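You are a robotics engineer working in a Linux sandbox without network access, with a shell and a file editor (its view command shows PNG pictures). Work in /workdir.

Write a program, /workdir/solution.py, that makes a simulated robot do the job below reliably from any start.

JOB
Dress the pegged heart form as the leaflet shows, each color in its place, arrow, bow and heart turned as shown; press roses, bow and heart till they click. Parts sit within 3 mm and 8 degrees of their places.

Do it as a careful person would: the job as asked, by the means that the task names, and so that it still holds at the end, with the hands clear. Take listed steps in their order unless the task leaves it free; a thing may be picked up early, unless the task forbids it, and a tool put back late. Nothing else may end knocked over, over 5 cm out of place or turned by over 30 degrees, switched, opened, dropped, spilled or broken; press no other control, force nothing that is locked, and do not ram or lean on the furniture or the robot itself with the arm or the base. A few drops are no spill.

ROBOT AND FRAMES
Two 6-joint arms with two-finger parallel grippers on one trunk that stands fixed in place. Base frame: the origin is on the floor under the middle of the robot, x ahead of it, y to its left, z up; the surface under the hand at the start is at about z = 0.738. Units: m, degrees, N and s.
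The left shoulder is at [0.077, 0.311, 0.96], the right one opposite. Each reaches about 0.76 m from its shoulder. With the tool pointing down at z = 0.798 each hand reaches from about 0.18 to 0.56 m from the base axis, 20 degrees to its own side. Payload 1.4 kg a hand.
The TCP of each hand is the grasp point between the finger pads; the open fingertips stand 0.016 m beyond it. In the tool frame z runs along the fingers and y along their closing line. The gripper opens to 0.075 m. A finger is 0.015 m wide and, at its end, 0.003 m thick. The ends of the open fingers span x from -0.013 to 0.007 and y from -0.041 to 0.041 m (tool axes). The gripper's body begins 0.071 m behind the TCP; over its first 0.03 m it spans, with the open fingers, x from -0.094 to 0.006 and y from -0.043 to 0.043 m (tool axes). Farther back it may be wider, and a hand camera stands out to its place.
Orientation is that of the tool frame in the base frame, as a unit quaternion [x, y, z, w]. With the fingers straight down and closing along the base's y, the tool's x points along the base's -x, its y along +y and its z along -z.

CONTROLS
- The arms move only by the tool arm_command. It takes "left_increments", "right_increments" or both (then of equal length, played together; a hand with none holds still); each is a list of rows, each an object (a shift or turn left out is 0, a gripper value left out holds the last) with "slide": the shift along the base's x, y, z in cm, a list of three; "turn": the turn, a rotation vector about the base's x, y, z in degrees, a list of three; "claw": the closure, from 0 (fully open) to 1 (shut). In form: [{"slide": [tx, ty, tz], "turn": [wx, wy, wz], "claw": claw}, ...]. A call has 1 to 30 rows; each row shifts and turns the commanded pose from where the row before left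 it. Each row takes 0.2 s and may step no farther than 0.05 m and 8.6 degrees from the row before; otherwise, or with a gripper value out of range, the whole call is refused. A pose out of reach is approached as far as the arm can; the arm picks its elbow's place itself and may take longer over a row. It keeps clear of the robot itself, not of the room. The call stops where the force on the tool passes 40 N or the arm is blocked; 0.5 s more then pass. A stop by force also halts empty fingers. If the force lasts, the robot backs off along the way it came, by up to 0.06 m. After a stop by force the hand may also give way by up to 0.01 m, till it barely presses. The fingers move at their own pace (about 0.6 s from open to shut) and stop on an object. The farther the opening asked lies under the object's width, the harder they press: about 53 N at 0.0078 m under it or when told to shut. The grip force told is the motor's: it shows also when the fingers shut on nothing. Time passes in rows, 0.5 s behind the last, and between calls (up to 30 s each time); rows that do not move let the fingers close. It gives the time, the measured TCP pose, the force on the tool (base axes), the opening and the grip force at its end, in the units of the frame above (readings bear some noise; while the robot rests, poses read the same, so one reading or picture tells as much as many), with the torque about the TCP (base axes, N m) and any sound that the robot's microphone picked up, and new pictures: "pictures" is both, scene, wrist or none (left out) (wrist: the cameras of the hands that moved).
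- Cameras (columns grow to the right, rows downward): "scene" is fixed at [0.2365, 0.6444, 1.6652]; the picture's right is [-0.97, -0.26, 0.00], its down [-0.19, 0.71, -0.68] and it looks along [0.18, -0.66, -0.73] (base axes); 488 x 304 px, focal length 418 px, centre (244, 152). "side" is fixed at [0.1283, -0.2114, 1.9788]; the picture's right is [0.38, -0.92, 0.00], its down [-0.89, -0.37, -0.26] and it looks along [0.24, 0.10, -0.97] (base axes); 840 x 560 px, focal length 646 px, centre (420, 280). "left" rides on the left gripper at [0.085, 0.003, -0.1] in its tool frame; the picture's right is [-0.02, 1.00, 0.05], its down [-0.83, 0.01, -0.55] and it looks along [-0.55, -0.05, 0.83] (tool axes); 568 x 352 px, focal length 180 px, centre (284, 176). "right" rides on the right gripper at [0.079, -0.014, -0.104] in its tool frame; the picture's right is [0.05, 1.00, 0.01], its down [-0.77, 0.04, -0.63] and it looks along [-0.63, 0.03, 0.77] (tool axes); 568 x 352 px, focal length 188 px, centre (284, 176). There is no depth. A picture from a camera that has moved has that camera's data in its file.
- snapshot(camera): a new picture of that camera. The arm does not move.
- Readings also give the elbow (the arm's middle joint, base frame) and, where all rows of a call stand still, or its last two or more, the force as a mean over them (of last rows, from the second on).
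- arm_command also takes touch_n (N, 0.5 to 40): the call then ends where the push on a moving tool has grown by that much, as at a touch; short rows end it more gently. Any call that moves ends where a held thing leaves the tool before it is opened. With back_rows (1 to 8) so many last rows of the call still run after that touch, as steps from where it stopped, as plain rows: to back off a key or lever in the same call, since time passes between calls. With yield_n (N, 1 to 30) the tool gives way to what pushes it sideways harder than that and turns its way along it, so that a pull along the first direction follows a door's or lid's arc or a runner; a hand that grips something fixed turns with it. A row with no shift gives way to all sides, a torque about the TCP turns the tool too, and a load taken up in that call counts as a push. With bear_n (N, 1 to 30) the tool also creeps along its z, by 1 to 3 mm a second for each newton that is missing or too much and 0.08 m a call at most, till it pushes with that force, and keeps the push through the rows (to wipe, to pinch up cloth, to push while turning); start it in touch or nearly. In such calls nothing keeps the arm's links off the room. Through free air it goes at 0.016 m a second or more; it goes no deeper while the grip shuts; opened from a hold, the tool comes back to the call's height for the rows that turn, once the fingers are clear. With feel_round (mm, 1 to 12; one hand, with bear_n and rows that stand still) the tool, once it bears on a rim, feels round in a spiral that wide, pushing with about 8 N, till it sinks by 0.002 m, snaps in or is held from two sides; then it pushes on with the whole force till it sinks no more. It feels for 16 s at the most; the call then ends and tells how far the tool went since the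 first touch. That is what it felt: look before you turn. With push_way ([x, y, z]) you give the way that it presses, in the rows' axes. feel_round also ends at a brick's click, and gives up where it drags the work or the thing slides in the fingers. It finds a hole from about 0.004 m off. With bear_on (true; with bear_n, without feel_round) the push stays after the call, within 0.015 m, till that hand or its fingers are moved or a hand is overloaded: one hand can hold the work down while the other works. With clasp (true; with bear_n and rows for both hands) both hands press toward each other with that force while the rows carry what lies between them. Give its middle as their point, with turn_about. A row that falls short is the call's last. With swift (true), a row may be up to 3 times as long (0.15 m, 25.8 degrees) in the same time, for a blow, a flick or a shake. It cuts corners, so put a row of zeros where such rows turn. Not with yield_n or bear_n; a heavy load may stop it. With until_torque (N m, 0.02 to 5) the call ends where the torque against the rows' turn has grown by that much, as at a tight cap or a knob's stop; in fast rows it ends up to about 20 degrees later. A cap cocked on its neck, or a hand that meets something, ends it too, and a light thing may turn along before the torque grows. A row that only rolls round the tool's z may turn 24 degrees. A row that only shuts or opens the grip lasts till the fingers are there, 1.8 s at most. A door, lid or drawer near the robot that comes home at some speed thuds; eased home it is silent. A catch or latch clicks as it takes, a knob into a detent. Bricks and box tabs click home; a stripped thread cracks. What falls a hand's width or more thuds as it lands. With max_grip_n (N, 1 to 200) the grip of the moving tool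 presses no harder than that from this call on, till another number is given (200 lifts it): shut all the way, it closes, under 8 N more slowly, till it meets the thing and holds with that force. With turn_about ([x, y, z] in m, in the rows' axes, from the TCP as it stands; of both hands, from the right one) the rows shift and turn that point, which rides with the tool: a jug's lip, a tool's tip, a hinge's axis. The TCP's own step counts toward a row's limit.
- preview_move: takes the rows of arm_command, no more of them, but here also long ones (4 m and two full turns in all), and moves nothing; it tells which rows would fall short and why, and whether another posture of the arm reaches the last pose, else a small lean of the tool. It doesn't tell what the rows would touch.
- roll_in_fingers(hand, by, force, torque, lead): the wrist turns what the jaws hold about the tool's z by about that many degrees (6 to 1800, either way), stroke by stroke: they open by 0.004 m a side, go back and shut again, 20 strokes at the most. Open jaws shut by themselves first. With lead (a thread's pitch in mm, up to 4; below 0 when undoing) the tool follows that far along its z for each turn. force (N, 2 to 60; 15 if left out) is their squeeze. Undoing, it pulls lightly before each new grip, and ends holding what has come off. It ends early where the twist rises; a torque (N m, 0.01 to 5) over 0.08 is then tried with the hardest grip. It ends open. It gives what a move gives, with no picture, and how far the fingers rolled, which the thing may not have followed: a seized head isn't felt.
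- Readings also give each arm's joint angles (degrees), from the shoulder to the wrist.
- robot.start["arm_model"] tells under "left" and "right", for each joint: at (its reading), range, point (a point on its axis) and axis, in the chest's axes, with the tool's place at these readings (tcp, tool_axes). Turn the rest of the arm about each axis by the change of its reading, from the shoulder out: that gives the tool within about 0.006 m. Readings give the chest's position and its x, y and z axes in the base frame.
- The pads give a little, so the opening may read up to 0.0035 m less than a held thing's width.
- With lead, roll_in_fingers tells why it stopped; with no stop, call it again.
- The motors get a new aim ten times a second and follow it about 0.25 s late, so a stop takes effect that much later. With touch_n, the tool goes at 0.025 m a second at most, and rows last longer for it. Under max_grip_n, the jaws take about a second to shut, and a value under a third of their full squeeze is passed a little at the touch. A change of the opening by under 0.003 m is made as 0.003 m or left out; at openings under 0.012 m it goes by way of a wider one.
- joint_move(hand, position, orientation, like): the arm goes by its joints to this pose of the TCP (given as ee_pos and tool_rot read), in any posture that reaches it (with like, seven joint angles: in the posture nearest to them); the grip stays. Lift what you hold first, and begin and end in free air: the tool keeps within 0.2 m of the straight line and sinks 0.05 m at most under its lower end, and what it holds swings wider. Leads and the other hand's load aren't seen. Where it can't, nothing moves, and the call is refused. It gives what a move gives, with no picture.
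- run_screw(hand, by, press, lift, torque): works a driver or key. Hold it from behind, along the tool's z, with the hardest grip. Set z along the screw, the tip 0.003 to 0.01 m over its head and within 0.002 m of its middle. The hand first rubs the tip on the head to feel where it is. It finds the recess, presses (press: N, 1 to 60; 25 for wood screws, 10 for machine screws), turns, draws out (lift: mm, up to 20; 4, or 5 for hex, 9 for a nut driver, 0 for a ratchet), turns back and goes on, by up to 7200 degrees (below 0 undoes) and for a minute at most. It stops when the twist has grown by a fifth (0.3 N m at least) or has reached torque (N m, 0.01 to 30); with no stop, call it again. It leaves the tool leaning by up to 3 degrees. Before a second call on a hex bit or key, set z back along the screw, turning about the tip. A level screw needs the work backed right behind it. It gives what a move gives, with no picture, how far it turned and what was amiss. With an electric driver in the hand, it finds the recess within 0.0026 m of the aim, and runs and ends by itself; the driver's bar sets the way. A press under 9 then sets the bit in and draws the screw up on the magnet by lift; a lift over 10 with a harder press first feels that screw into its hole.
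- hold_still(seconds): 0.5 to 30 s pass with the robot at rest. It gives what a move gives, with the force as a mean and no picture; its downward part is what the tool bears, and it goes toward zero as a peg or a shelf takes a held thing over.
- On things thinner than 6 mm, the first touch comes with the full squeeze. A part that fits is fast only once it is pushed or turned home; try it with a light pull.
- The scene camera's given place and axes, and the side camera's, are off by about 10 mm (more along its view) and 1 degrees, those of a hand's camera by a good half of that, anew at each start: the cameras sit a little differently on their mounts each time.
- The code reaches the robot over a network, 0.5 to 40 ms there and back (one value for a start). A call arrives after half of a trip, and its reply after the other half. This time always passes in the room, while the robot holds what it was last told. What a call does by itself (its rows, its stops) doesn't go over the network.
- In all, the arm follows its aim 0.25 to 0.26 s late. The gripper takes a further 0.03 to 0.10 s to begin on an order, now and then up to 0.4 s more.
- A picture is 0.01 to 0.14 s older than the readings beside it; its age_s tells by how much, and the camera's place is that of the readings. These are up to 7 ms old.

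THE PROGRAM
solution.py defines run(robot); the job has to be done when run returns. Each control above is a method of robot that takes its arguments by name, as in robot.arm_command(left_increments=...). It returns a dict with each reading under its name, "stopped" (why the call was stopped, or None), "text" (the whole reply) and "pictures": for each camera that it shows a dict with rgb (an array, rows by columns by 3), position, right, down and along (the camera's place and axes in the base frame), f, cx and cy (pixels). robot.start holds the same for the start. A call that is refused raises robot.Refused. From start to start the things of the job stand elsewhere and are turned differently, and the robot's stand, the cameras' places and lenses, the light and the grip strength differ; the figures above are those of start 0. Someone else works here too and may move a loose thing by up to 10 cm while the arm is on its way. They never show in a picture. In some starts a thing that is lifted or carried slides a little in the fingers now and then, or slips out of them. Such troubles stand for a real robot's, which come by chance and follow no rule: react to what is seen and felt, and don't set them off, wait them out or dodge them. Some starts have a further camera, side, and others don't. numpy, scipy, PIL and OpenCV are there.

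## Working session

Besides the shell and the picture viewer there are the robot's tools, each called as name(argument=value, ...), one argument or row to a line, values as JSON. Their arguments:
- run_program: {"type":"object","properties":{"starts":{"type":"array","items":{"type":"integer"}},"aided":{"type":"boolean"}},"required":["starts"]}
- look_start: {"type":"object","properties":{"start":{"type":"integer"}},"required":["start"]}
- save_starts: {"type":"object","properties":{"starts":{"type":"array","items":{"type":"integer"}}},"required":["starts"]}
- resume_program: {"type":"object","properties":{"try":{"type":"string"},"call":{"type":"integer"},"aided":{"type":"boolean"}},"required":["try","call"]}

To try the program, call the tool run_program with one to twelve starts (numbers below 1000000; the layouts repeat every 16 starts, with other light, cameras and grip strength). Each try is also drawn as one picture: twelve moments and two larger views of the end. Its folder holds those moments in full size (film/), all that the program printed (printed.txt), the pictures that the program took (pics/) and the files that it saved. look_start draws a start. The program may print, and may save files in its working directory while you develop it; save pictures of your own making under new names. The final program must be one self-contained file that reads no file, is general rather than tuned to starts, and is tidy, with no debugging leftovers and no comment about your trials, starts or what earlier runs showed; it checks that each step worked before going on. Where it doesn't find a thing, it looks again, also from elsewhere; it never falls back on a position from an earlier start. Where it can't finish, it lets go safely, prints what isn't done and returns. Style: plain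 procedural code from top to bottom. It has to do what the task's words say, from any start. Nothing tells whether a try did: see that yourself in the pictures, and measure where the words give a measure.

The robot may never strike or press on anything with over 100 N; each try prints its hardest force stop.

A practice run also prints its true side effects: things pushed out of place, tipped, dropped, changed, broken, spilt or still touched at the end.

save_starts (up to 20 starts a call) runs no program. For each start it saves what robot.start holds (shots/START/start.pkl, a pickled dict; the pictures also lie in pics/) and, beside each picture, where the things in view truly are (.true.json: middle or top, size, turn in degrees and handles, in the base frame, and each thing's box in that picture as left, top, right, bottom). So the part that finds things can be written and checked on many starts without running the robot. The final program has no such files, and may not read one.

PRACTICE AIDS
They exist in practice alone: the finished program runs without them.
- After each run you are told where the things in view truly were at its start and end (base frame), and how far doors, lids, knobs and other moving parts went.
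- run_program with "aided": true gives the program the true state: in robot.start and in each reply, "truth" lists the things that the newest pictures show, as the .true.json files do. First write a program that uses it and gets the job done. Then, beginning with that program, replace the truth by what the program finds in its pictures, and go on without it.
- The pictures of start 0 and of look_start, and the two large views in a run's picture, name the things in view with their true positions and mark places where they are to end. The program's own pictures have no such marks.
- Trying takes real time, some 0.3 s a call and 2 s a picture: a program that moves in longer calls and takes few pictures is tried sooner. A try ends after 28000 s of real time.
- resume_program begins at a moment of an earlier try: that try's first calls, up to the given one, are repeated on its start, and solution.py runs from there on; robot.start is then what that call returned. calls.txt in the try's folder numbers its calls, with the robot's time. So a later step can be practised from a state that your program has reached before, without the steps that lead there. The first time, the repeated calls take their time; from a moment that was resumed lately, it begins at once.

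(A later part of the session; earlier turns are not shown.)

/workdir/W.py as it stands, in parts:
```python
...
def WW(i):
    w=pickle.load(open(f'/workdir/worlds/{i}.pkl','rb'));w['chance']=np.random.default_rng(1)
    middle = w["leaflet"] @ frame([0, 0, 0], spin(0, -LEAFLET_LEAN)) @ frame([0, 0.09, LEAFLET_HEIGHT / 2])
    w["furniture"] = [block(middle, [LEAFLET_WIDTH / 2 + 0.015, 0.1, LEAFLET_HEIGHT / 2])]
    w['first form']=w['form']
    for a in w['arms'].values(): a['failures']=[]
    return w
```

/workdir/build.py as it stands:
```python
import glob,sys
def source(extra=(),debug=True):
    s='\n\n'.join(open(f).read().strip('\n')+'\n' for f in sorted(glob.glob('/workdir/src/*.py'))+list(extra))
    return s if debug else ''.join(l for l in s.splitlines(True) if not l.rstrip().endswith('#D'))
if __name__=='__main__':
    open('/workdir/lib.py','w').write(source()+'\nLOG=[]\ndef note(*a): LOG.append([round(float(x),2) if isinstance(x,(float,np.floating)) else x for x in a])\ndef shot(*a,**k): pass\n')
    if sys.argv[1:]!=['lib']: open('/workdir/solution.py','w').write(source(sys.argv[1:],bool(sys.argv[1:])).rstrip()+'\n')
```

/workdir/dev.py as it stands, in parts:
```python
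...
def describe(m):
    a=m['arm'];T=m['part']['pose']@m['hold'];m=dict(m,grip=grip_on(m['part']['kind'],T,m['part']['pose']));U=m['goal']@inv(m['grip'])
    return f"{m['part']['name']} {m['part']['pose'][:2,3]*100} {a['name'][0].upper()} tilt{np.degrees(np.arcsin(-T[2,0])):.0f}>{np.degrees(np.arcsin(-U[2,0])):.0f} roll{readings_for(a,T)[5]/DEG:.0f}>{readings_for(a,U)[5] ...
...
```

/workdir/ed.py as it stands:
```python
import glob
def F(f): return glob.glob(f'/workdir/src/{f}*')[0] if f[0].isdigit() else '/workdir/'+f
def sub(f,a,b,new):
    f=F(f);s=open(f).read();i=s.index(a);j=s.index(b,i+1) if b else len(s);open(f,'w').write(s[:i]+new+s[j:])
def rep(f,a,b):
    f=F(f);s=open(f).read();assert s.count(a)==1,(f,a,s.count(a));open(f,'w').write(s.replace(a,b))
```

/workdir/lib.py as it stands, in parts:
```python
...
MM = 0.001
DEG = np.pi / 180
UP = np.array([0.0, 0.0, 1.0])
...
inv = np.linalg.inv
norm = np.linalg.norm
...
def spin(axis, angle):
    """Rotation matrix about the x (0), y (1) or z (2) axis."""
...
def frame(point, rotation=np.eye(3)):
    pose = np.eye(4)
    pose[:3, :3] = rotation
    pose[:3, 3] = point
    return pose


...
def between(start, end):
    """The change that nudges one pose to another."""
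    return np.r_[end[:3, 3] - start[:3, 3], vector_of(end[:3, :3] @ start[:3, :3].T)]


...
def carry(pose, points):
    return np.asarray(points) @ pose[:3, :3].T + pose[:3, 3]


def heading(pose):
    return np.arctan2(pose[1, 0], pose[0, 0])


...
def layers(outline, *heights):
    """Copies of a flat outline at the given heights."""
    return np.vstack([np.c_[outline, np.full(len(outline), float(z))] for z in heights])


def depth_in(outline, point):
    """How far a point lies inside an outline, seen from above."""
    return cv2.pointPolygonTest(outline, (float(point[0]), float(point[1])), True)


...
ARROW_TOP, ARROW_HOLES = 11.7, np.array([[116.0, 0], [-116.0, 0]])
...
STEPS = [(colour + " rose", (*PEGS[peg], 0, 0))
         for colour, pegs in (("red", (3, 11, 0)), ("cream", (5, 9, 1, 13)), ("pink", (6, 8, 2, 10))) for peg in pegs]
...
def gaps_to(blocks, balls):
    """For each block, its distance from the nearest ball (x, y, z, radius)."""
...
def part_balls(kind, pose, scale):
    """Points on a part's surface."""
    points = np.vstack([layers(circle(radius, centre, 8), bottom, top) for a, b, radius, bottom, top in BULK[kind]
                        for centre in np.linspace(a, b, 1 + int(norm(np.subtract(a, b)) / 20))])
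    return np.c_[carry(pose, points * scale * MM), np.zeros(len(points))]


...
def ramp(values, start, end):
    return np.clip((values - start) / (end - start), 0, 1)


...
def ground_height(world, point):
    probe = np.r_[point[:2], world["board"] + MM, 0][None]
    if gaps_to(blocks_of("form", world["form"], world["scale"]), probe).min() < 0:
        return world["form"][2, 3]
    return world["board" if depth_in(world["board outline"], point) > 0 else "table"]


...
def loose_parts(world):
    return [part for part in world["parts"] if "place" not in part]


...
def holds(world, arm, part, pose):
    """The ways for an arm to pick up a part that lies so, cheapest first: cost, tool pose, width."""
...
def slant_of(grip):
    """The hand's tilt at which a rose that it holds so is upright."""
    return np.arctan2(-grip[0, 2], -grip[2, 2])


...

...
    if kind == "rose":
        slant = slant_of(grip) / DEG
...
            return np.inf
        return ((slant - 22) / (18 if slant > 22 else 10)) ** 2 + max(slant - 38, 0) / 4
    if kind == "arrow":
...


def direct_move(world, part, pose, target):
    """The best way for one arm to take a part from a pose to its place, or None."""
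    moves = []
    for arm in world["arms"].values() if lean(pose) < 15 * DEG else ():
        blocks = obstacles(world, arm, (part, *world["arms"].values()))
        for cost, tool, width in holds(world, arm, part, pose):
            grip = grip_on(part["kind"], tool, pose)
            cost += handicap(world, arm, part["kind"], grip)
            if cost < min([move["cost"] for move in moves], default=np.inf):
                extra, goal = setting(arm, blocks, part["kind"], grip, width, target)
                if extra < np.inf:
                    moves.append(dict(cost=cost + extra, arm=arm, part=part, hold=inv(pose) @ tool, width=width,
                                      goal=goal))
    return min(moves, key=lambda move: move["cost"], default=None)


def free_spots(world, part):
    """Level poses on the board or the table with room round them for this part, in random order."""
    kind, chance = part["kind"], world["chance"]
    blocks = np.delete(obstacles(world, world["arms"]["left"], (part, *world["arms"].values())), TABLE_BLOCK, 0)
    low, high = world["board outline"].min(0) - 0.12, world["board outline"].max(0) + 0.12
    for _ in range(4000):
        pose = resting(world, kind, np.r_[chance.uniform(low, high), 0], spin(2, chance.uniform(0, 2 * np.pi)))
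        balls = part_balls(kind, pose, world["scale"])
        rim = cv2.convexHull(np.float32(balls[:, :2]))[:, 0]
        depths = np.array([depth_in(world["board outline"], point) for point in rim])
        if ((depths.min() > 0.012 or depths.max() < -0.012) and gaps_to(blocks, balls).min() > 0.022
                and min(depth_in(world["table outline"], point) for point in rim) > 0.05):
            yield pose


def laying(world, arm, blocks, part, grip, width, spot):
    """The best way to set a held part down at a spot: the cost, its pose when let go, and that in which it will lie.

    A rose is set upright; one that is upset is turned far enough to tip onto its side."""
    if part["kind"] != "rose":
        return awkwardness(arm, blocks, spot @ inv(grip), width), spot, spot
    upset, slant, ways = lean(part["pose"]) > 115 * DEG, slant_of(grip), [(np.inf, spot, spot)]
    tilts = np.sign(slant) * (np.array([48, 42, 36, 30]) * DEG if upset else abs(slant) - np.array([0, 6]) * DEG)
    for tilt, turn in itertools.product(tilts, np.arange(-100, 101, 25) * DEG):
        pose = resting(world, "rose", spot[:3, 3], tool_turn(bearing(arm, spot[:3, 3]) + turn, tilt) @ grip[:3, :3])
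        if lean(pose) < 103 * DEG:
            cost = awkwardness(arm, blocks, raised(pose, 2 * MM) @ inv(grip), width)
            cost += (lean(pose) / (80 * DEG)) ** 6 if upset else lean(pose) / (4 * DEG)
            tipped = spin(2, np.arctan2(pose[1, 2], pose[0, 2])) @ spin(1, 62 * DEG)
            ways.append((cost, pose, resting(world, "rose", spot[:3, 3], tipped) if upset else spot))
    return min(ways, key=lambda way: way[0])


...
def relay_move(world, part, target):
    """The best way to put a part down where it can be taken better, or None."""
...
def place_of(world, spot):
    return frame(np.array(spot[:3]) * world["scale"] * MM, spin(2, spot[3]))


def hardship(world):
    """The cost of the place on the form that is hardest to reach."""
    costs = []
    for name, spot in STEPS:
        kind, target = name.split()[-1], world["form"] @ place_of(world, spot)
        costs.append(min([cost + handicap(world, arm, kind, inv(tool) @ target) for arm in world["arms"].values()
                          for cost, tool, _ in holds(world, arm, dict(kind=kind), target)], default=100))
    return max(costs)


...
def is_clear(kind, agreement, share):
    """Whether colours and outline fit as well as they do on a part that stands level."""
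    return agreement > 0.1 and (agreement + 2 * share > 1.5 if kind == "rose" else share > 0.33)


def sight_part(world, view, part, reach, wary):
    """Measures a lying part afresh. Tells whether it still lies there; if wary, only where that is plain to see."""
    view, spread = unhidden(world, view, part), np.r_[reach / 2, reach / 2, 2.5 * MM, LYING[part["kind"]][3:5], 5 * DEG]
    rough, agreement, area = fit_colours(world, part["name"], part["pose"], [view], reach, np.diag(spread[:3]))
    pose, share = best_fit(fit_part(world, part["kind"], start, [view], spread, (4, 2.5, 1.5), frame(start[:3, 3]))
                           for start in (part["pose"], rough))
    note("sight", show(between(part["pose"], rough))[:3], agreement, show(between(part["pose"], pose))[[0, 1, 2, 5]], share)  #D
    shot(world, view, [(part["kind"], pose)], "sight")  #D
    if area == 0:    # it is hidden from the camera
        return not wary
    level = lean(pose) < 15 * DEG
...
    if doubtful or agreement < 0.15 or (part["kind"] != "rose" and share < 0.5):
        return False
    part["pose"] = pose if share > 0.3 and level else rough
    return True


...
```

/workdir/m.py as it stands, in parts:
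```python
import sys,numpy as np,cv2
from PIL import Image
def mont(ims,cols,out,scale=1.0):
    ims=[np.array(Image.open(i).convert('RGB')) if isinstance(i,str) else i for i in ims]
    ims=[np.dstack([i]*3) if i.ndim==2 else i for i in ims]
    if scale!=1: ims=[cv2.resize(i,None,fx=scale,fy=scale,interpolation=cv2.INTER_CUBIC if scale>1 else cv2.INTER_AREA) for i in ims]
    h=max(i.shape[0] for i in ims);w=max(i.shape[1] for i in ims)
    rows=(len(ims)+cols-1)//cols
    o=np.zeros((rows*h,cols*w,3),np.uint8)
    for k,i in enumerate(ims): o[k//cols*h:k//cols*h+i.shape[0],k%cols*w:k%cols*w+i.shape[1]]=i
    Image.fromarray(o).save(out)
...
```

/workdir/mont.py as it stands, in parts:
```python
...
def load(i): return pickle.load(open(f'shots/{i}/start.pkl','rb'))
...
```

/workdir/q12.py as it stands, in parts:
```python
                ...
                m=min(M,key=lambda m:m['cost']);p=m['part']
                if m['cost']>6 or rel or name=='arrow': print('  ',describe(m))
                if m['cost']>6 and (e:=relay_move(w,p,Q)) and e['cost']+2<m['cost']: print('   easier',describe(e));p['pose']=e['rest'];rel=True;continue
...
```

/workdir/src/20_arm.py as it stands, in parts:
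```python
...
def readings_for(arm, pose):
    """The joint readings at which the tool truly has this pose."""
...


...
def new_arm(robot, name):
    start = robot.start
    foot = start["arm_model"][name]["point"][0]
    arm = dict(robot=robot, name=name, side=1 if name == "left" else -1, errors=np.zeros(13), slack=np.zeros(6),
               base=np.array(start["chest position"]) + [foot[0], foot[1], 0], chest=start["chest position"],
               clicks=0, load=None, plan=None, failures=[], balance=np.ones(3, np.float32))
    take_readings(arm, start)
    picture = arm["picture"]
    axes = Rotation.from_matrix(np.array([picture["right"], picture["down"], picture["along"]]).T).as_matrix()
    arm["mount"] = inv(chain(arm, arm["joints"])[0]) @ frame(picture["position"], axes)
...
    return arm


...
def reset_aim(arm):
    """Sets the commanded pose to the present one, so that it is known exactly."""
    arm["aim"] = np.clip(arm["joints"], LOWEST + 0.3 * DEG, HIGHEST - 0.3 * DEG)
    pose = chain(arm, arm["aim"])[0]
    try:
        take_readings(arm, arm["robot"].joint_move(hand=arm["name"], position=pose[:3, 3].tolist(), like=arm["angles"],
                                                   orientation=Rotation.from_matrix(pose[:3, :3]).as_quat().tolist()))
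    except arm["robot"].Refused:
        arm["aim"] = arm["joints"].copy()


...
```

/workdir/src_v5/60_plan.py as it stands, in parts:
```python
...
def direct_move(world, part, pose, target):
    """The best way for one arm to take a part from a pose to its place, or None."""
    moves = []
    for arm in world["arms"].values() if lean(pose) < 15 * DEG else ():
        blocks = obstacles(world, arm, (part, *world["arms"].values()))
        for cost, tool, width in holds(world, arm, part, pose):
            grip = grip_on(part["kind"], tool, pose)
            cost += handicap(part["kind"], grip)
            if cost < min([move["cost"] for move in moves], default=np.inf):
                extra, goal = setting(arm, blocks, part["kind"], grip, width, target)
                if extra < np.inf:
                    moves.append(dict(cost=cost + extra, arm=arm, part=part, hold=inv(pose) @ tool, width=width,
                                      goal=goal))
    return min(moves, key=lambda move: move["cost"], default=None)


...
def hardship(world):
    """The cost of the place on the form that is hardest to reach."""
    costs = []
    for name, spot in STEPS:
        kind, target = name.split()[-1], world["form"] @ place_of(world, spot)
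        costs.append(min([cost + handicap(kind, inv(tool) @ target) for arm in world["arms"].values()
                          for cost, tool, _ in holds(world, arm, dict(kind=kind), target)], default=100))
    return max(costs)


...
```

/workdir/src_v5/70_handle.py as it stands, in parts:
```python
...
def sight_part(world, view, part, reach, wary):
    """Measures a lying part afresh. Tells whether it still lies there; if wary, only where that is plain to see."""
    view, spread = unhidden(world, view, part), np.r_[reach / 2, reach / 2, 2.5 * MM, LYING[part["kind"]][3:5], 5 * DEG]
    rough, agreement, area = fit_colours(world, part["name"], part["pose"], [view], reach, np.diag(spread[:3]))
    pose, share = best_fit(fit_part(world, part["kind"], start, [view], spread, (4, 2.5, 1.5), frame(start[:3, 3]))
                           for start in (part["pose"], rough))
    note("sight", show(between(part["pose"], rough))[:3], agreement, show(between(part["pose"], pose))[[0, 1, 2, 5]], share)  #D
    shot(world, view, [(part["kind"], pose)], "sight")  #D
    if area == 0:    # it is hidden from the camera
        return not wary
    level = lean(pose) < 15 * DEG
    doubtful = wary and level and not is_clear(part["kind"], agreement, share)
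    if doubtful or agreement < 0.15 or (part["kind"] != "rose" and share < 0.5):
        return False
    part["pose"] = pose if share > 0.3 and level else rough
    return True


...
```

View /workdir/v/m.png

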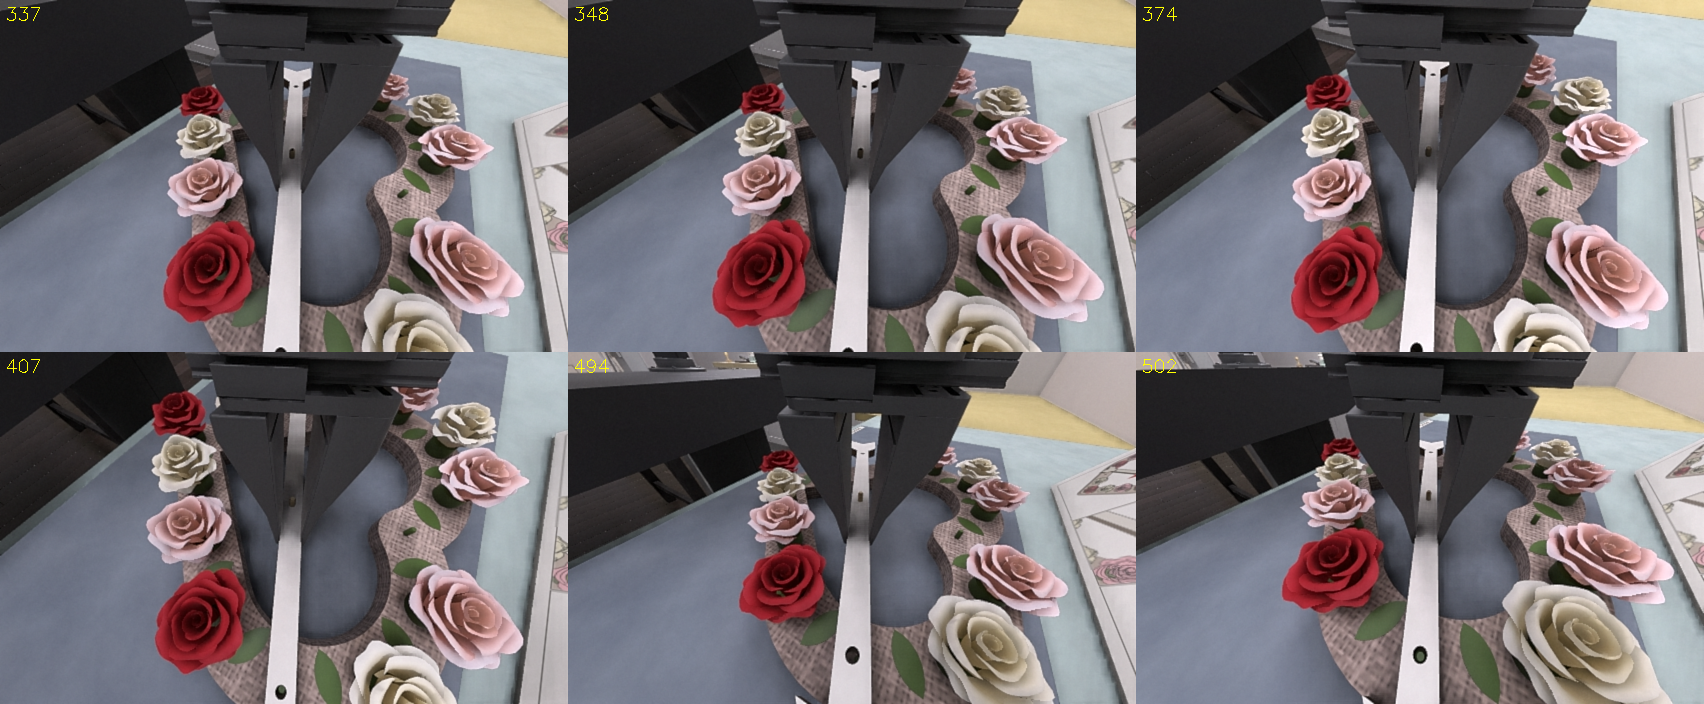

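```bash
cd /workdir && cat > /tmp/e.py <<'E'
from ed import *
sub('60','def handicap','def direct_move','''def handicap(world, arm, kind, grip):
    """The cost of seating a part that is held so: the camera has to see a rose's socket under the bloom and both holes
    of the arrow, and a bow stays level only between level fingers."""
    if kind == "rose":
        slant = slant_of(grip) / DEG
        if not 3 < slant < 50:
            return np.inf
        return ((slant - 22) / (18 if slant > 22 else 10)) ** 2 + max(slant - 38, 0) / 4
    if kind == "arrow":
        _, down, along = carry(inv(arm["mount"]) @ grip, layers(ARROW_HOLES, ARROW_TOP) * world["scale"] * MM).T
        margin = arm["field"] - np.abs(np.arctan2(down, along)).max()
        return ((grip[0, 3] + 0.045) / 0.04) ** 2 + 8 * ramp(margin, 9 * DEG, 0) ** 2
    return 40 * abs(grip[1, 2])


''')
rep('60','handicap(part["kind"], grip)','handicap(world, arm, part["kind"], grip)')
rep('60','handicap(kind, inv(tool) @ target)','handicap(world, arm, kind, inv(tool) @ target)')
rep('20','''    arm["aim"] = arm["joints"].copy()
    return arm''','''    arm.update(aim=arm["joints"].copy(), field=np.arctan(picture["cy"] / picture["f"]))
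    return arm''')
rep('70','''    doubtful = wary and level and not is_clear(part["kind"], agreement, share)
''','''    moved = norm(between(part["pose"], pose)[:2]) > reach
    doubtful = wary and level and (moved or not is_clear(part["kind"], agreement, share))
''')
rep('q12.py',"name=='bow'","name=='arrow'")
E
PYTHONPATH=. python3 /tmp/e.py && python3 build.py dev.py && cat > q52.py <<'E'
from W import *
for i in map(int,sys.argv[1:]):
    w=WW(i);print('##',i,end=' ')
    for a in w['arms'].values():
        p=pickle.load(open(f'shots/{i}/start.pkl','rb'))['pictures'][a['name']];a['field']=np.arctan(p['cy']/p['f'])
    for name,spot in STEPS[:12]:
        C=[p for p in loose_parts(w) if p['name']==name];Q=w['form']@place_of(w,spot);p=C[0]
        for k in range(4*(name=='arrow')):
            m=direct_move(w,p,p['pose'],Q);t=time.time()
            if m:
                print('  ',describe(m),'h',round(handicap(w,m['arm'],'arrow',inv(m['hold'])),1))
                if m['cost']>6 and (e:=relay_move(w,p,Q)):
                    print('   easier',describe(e),round(time.time()-t))
                    if e['cost']+2<m['cost']: p['pose']=e['rest'];continue
                break
            m=relay_move(w,p,Q)
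            if not m: print('NO');break
            print('   relay',describe(m),round(time.time()-t),'s');p['pose']=m['rest']
        p['pose']=Q;p['place']=place_of(w,spot)
E
(timeout 570 python3 -u q52.py 0 1 2 3 4 5 7 8 9 10 11 12 14 6 > o1.txt 2>&1 & timeout 570 python3 -u q52.py 15 13 > o2.txt 2>&1; wait; cat o1.txt o2.txt)
```

```text
## 0    arrow [ 42.18 -60.3 ] R tilt5>5 roll-6>-92 w16 x-63 bank0 =1.1 h 0.2
## 1    arrow [ 47.8  -54.04] R tilt5>5 roll58>-76 w17 x-47 bank0 =0.7 h 0.0
## 2    arrow [ 41.55 -66.36] R tilt5>5 roll50>112 w16 x45 bank0 =2.1 h 0.0
## 3    arrow [ 27.28 -51.91] R tilt-7>-5 roll14>-94 w17 x-45 bank4 =1.0 h 0.0
## 4    arrow [ 30.93 -48.33] R tilt-5>-5 roll35>87 w15 x42 bank0 =1.1 h 0.0
## 5    arrow [ 56.19 -50.55] R tilt15>15 roll60>104 w16 x44 bank0 =2.3 h 0.0
## 7    arrow [ 46.63 -58.24] R tilt10>10 roll32>-68 w17 x-46 bank0 =0.6 h 0.0
## 8    arrow [ 63.69 -33.13] R tilt20>20 roll47>-66 w17 x-66 bank0 =1.8 h 0.1
## 9    arrow [ 30.9  -73.17] R tilt8>10 roll33>-69 w16 x-44 bank3 =1.1 h 0.0
## 10    arrow [ 34.12 -50.88] R tilt-10>-10 roll40>113 w16 x24 bank0 =2.4 h 0.2
## 11    arrow [ 59.05 -52.85] R tilt18>20 roll9>114 w16 x45 bank4 =3.7 h 0.1
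## 12    arrow [ 30.84 -66.55] R tilt-0>-0 roll46>-67 w16 x-43 bank0 =0.6 h 0.0
## 14    arrow [ 32.04 -49.65] R tilt-0>-0 roll20>-92 w16 x-43 bank0 =0.8 h 0.0
## 6    arrow [ 62.1  -45.74] R tilt22>20 roll70>-84 w17 x-48 bank-9 =9.4 h 0.0
   easier arrow [ 62.1  -45.74] R tilt22>20 roll73>6 w17 x-69 bank-9 =11.1 149
## 15    relay arrow [ 51.92 -60.03] R tilt28>30 roll-14>65 w16 x65 bank-0 =20.3 151 s
   arrow [ 57.19 -55.59] R tilt-10>-10 roll-114>-53 w16 x25 bank0 =17.7 h 10.7
   easier arrow [ 57.19 -55.59] R tilt-20>-20 roll-108>-100 w16 x65 bank0 =15.3 147
   arrow [ 56.81 -56.8 ] R tilt-15>-15 roll-111>-56 w16 x-25 bank9 =9.5 h 0.2
   easier arrow [ 56.81 -56.8 ] R tilt45>47 roll76>63 w16 x65 bank0 =36.9 151
## 13    arrow [ 22.4 -74.8] R tilt-0>-0 roll61>-85 w16 x-43 bank0 =2.9 h 0.0
```

```bash
cd /workdir && cat > q53.py <<'E'
from W import *
i=15;w=WW(i)
for a in w['arms'].values():
    p=pickle.load(open(f'shots/{i}/start.pkl','rb'))['pictures'][a['name']];a['field']=np.arctan(p['cy']/p['f'])
for name,spot in STEPS[:12]:
    C=[p for p in loose_parts(w) if p['name']==name];Q=w['form']@place_of(w,spot);p=C[0]
    if name=='arrow': break
    p['pose']=Q;p['place']=place_of(w,spot)
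if __name__=='__main__':
  print(w['form'][:3,3],heading(w['form'])/DEG,heading(Q)/DEG,p['pose'][:3,3],heading(p['pose'])/DEG);print(w['board outline'],w['table outline'].min(0),w['table outline'].max(0))
  for tag,P in(('target',Q),('source',p['pose'])):
    for a in w['arms'].values():
        H=sorted([(c+handicap(w,a,'arrow',inv(T)@P)*(tag=='target'),c,T) for c,T,_ in holds(w,a,p,P)],key=lambda x:x[0])
        for c,c0,T in H[:6]: print(tag,a['name'],round(c,1),round(c0,1),'x',round((inv(P)@T)[0,3]/MM),'g',round((inv(T)@P)[0,3]/MM),'tilt',round(np.degrees(np.arcsin(-T[2,0]))),(readings_for(a,T)/DEG).round())
  S=list(free_spots(w,p));print(len(S));S=np.array([[*s[:2,3]*100,heading(s)/DEG] for s in S]);print(S[S[:,1].argsort()][::4].round())
E
python3 q53.py
```

```text
[ 0.46 -0.18  0.78] -74.66040296919519 -50.36963963378225 [ 0.52 -0.6   0.76] 134.62505417457217
[[ 0.24  0.17]
 [ 0.33 -0.61]
 [ 0.67 -0.56]
 [ 0.58  0.21]] [ 0.18 -1.05] [1.   0.43]
target left 1.8 1.8 x -65 g -46 tilt 30 [-50.  63. -39. -57.  -0.   2.]
target left 1.9 1.6 x -45 g -25 tilt 35 [-50.  64. -38. -64.  -0.   2.]
target left 2.0 2.0 x -65 g -42 tilt 35 [-50.  58. -26. -69.  -0.   2.]
target left 2.1 1.8 x -45 g -22 tilt 40 [-50.  59. -26. -76.  -0.   2.]
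target left 2.7 2.6 x -65 g -37 tilt 40 [-50.  54. -17. -80.  -0.   2.]
target left 2.9 2.4 x -45 g -18 tilt 45 [-50.  55. -17. -87.  -0.   2.]
target right 0.2 0.2 x -45 g -43 tilt 5 [ 15.  42.  -1. -45.  -5. -66.]
target right 0.2 0.2 x -45 g -45 tilt 0 [ 13.  44.  -4. -42.  -0. -64.]
target right 0.3 0.3 x -45 g -41 tilt 10 [ 17.  40.   2. -47.  -9. -67.]
target right 0.3 0.3 x -45 g -46 tilt -5 [ 12.  46.  -7. -38.   4. -62.]
target right 0.5 0.5 x -45 g -38 tilt 15 [ 19.  38.   5. -50. -14. -69.]
target right 0.6 0.6 x -45 g -48 tilt -10 [ 10.  49. -11. -35.   9. -60.]
source right 0.4 0.4 x 65 g -58 tilt 13 [-32.  57. -24. -46.  -3. -14.]
source right 0.5 0.5 x 65 g -54 tilt 18 [-31.  52. -15. -56.  -4. -14.]
source right 0.6 0.6 x 45 g -35 tilt 18 [-32.  56. -24. -52.  -4. -13.]
source right 0.6 0.6 x 65 g -61 tilt 8 [-32.  63. -36. -36.  -2. -13.]
source right 0.6 0.6 x 65 g -50 tilt 23 [-31.  48.  -6. -65.  -5. -14.]
source right 0.7 0.7 x 45 g -38 tilt 13 [-32.  62. -35. -41.  -3. -13.]
167
[[  73.  -72.   11.]
 [  73.  -72. -136.]
 [  61.  -72. -178.]
 [  56.  -71. -177.]
 [  55.  -71.  171.]
 [  73.  -70.  172.]
 [  62.  -70.  -24.]
 [  75.  -70.  -37.]
 [  59.  -69.  -21.]
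 [  62.  -69.  172.]
 [  60.  -68. -139.]
 [  63.  -68.  176.]
 [  75.  -67.   47.]
 [  73.  -67.   94.]
 [  78.  -67.  -95.]
 [  67.  -66.   33.]
 [  63.  -66.   60.]
 [  70.  -65. -162.]
 [  53.  -65. -163.]
 [  79.  -64.  122.]
 [  78.  -64.   45.]
 [  56.  -63. -171.]
 [  75.  -63.   62.]
 [  73.  -62.   30.]
 [  71.  -61. -176.]
 [  63.  -60.   14.]
 [  75.  -60.   18.]
 [  72.  -59.   93.]
 [  79.  -57. -136.]
 [  60.  -56. -149.]
 [  59.  -53. -143.]
 [  59.   20.  142.]
 [  66.   21.   -8.]
 [  62.   23.  160.]
 [  44.   24.    3.]
 [  70.   24.  -23.]
 [  58.   25.  176.]
 [  42.   26. -174.]
 [  62.   27.    1.]
 [  55.   28.  173.]
 [  54.   29.   20.]
 [  62.   31.    1.]]
```

```bash
cd /workdir && cat > /tmp/e.py <<'E'
from ed import *
sub('60','''    for _ in range(4000):
        pose = resting''','def laying','''    for point in layers(chance.uniform(low, high, (12000, 2)), 0):
        pose = frame(point + ground_height(world, point) * UP, spin(2, chance.uniform(0, 2 * np.pi)))
        balls = part_balls(kind, pose, world["scale"])
        rim = cv2.convexHull(np.float32(balls[:, :2]))[:, 0]
        on_board = depth_in(world["board outline"], point) > (0.035 if kind == "rose" else 0.05)
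        beside = all(depth_in(world["board outline"], corner) < -0.012 for corner in rim)
        on_table = all(depth_in(world["table outline"], corner) > 0.05 for corner in rim)
        if (on_board or beside) and on_table and gaps_to(blocks, balls).min() > 0.022:
            yield pose


''')
E
PYTHONPATH=. python3 /tmp/e.py && python3 build.py dev.py && (timeout 570 python3 -u q52.py 15 > o2.txt 2>&1 & time python3 q53.py | tail -n +24 | awk 'NR%4==1' | tr -d '\n'; wait; cat o2.txt)
```

```text
685 [  70.  -72. -161.] [  67.  -71.   -8.] [  62.  -71.  175.] [  65.  -70. -168.] [  59.  -70.   43.] [  71.  -69.   37.] [  60.  -68.   15.] [  64.  -68.  -18.] [  63.  -67. -149.] [  75.  -67.   82.] [  61.  -66.    4.] [  71.  -65. -160.] [  59.  -64.   35.] [  59.  -64. -161.] [  78.  -63.  123.] [  76.  -62.   96.] [  70.  -61.   62.] [  69.  -60.  -92.] [  57.  -59.   33.] [  61.  -59.   18.] [  74.  -58. -106.] [  58.  -57.   29.] [  74.  -55. -154.] [  76.  -51. -143.] [  51.  -46.  -41.] [  46.    4.  -19.] [  50.    5.   19.] [  35.    7.  -95.] [  53.    9. -178.] [  48.   10.  -24.] [  36.   11.  -96.] [  52.   12.  -56.] [  51.   13. -164.] [  47.   14.  152.] [  63.   19.  140.] [  64.   20.  -18.] [  62.   22.  -39.] [  66.   23.  175.] [  56.   25.  179.] [  64.   27. -170.] [  67.   28.    1.] [  41.   29. -175.] [  60.   33.    6.]]## 15    relay arrow [ 51.92 -60.03] R tilt13>15 roll-14>28 w16 x65 bank-0 =4.8 16 s
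   arrow [35.33  6.17] R tilt-10>-10 roll23>113 w16 x45 bank0 =2.8 h 0.0
real	0m21.288s
user	0m38.016s
sys	0m0.100s
```

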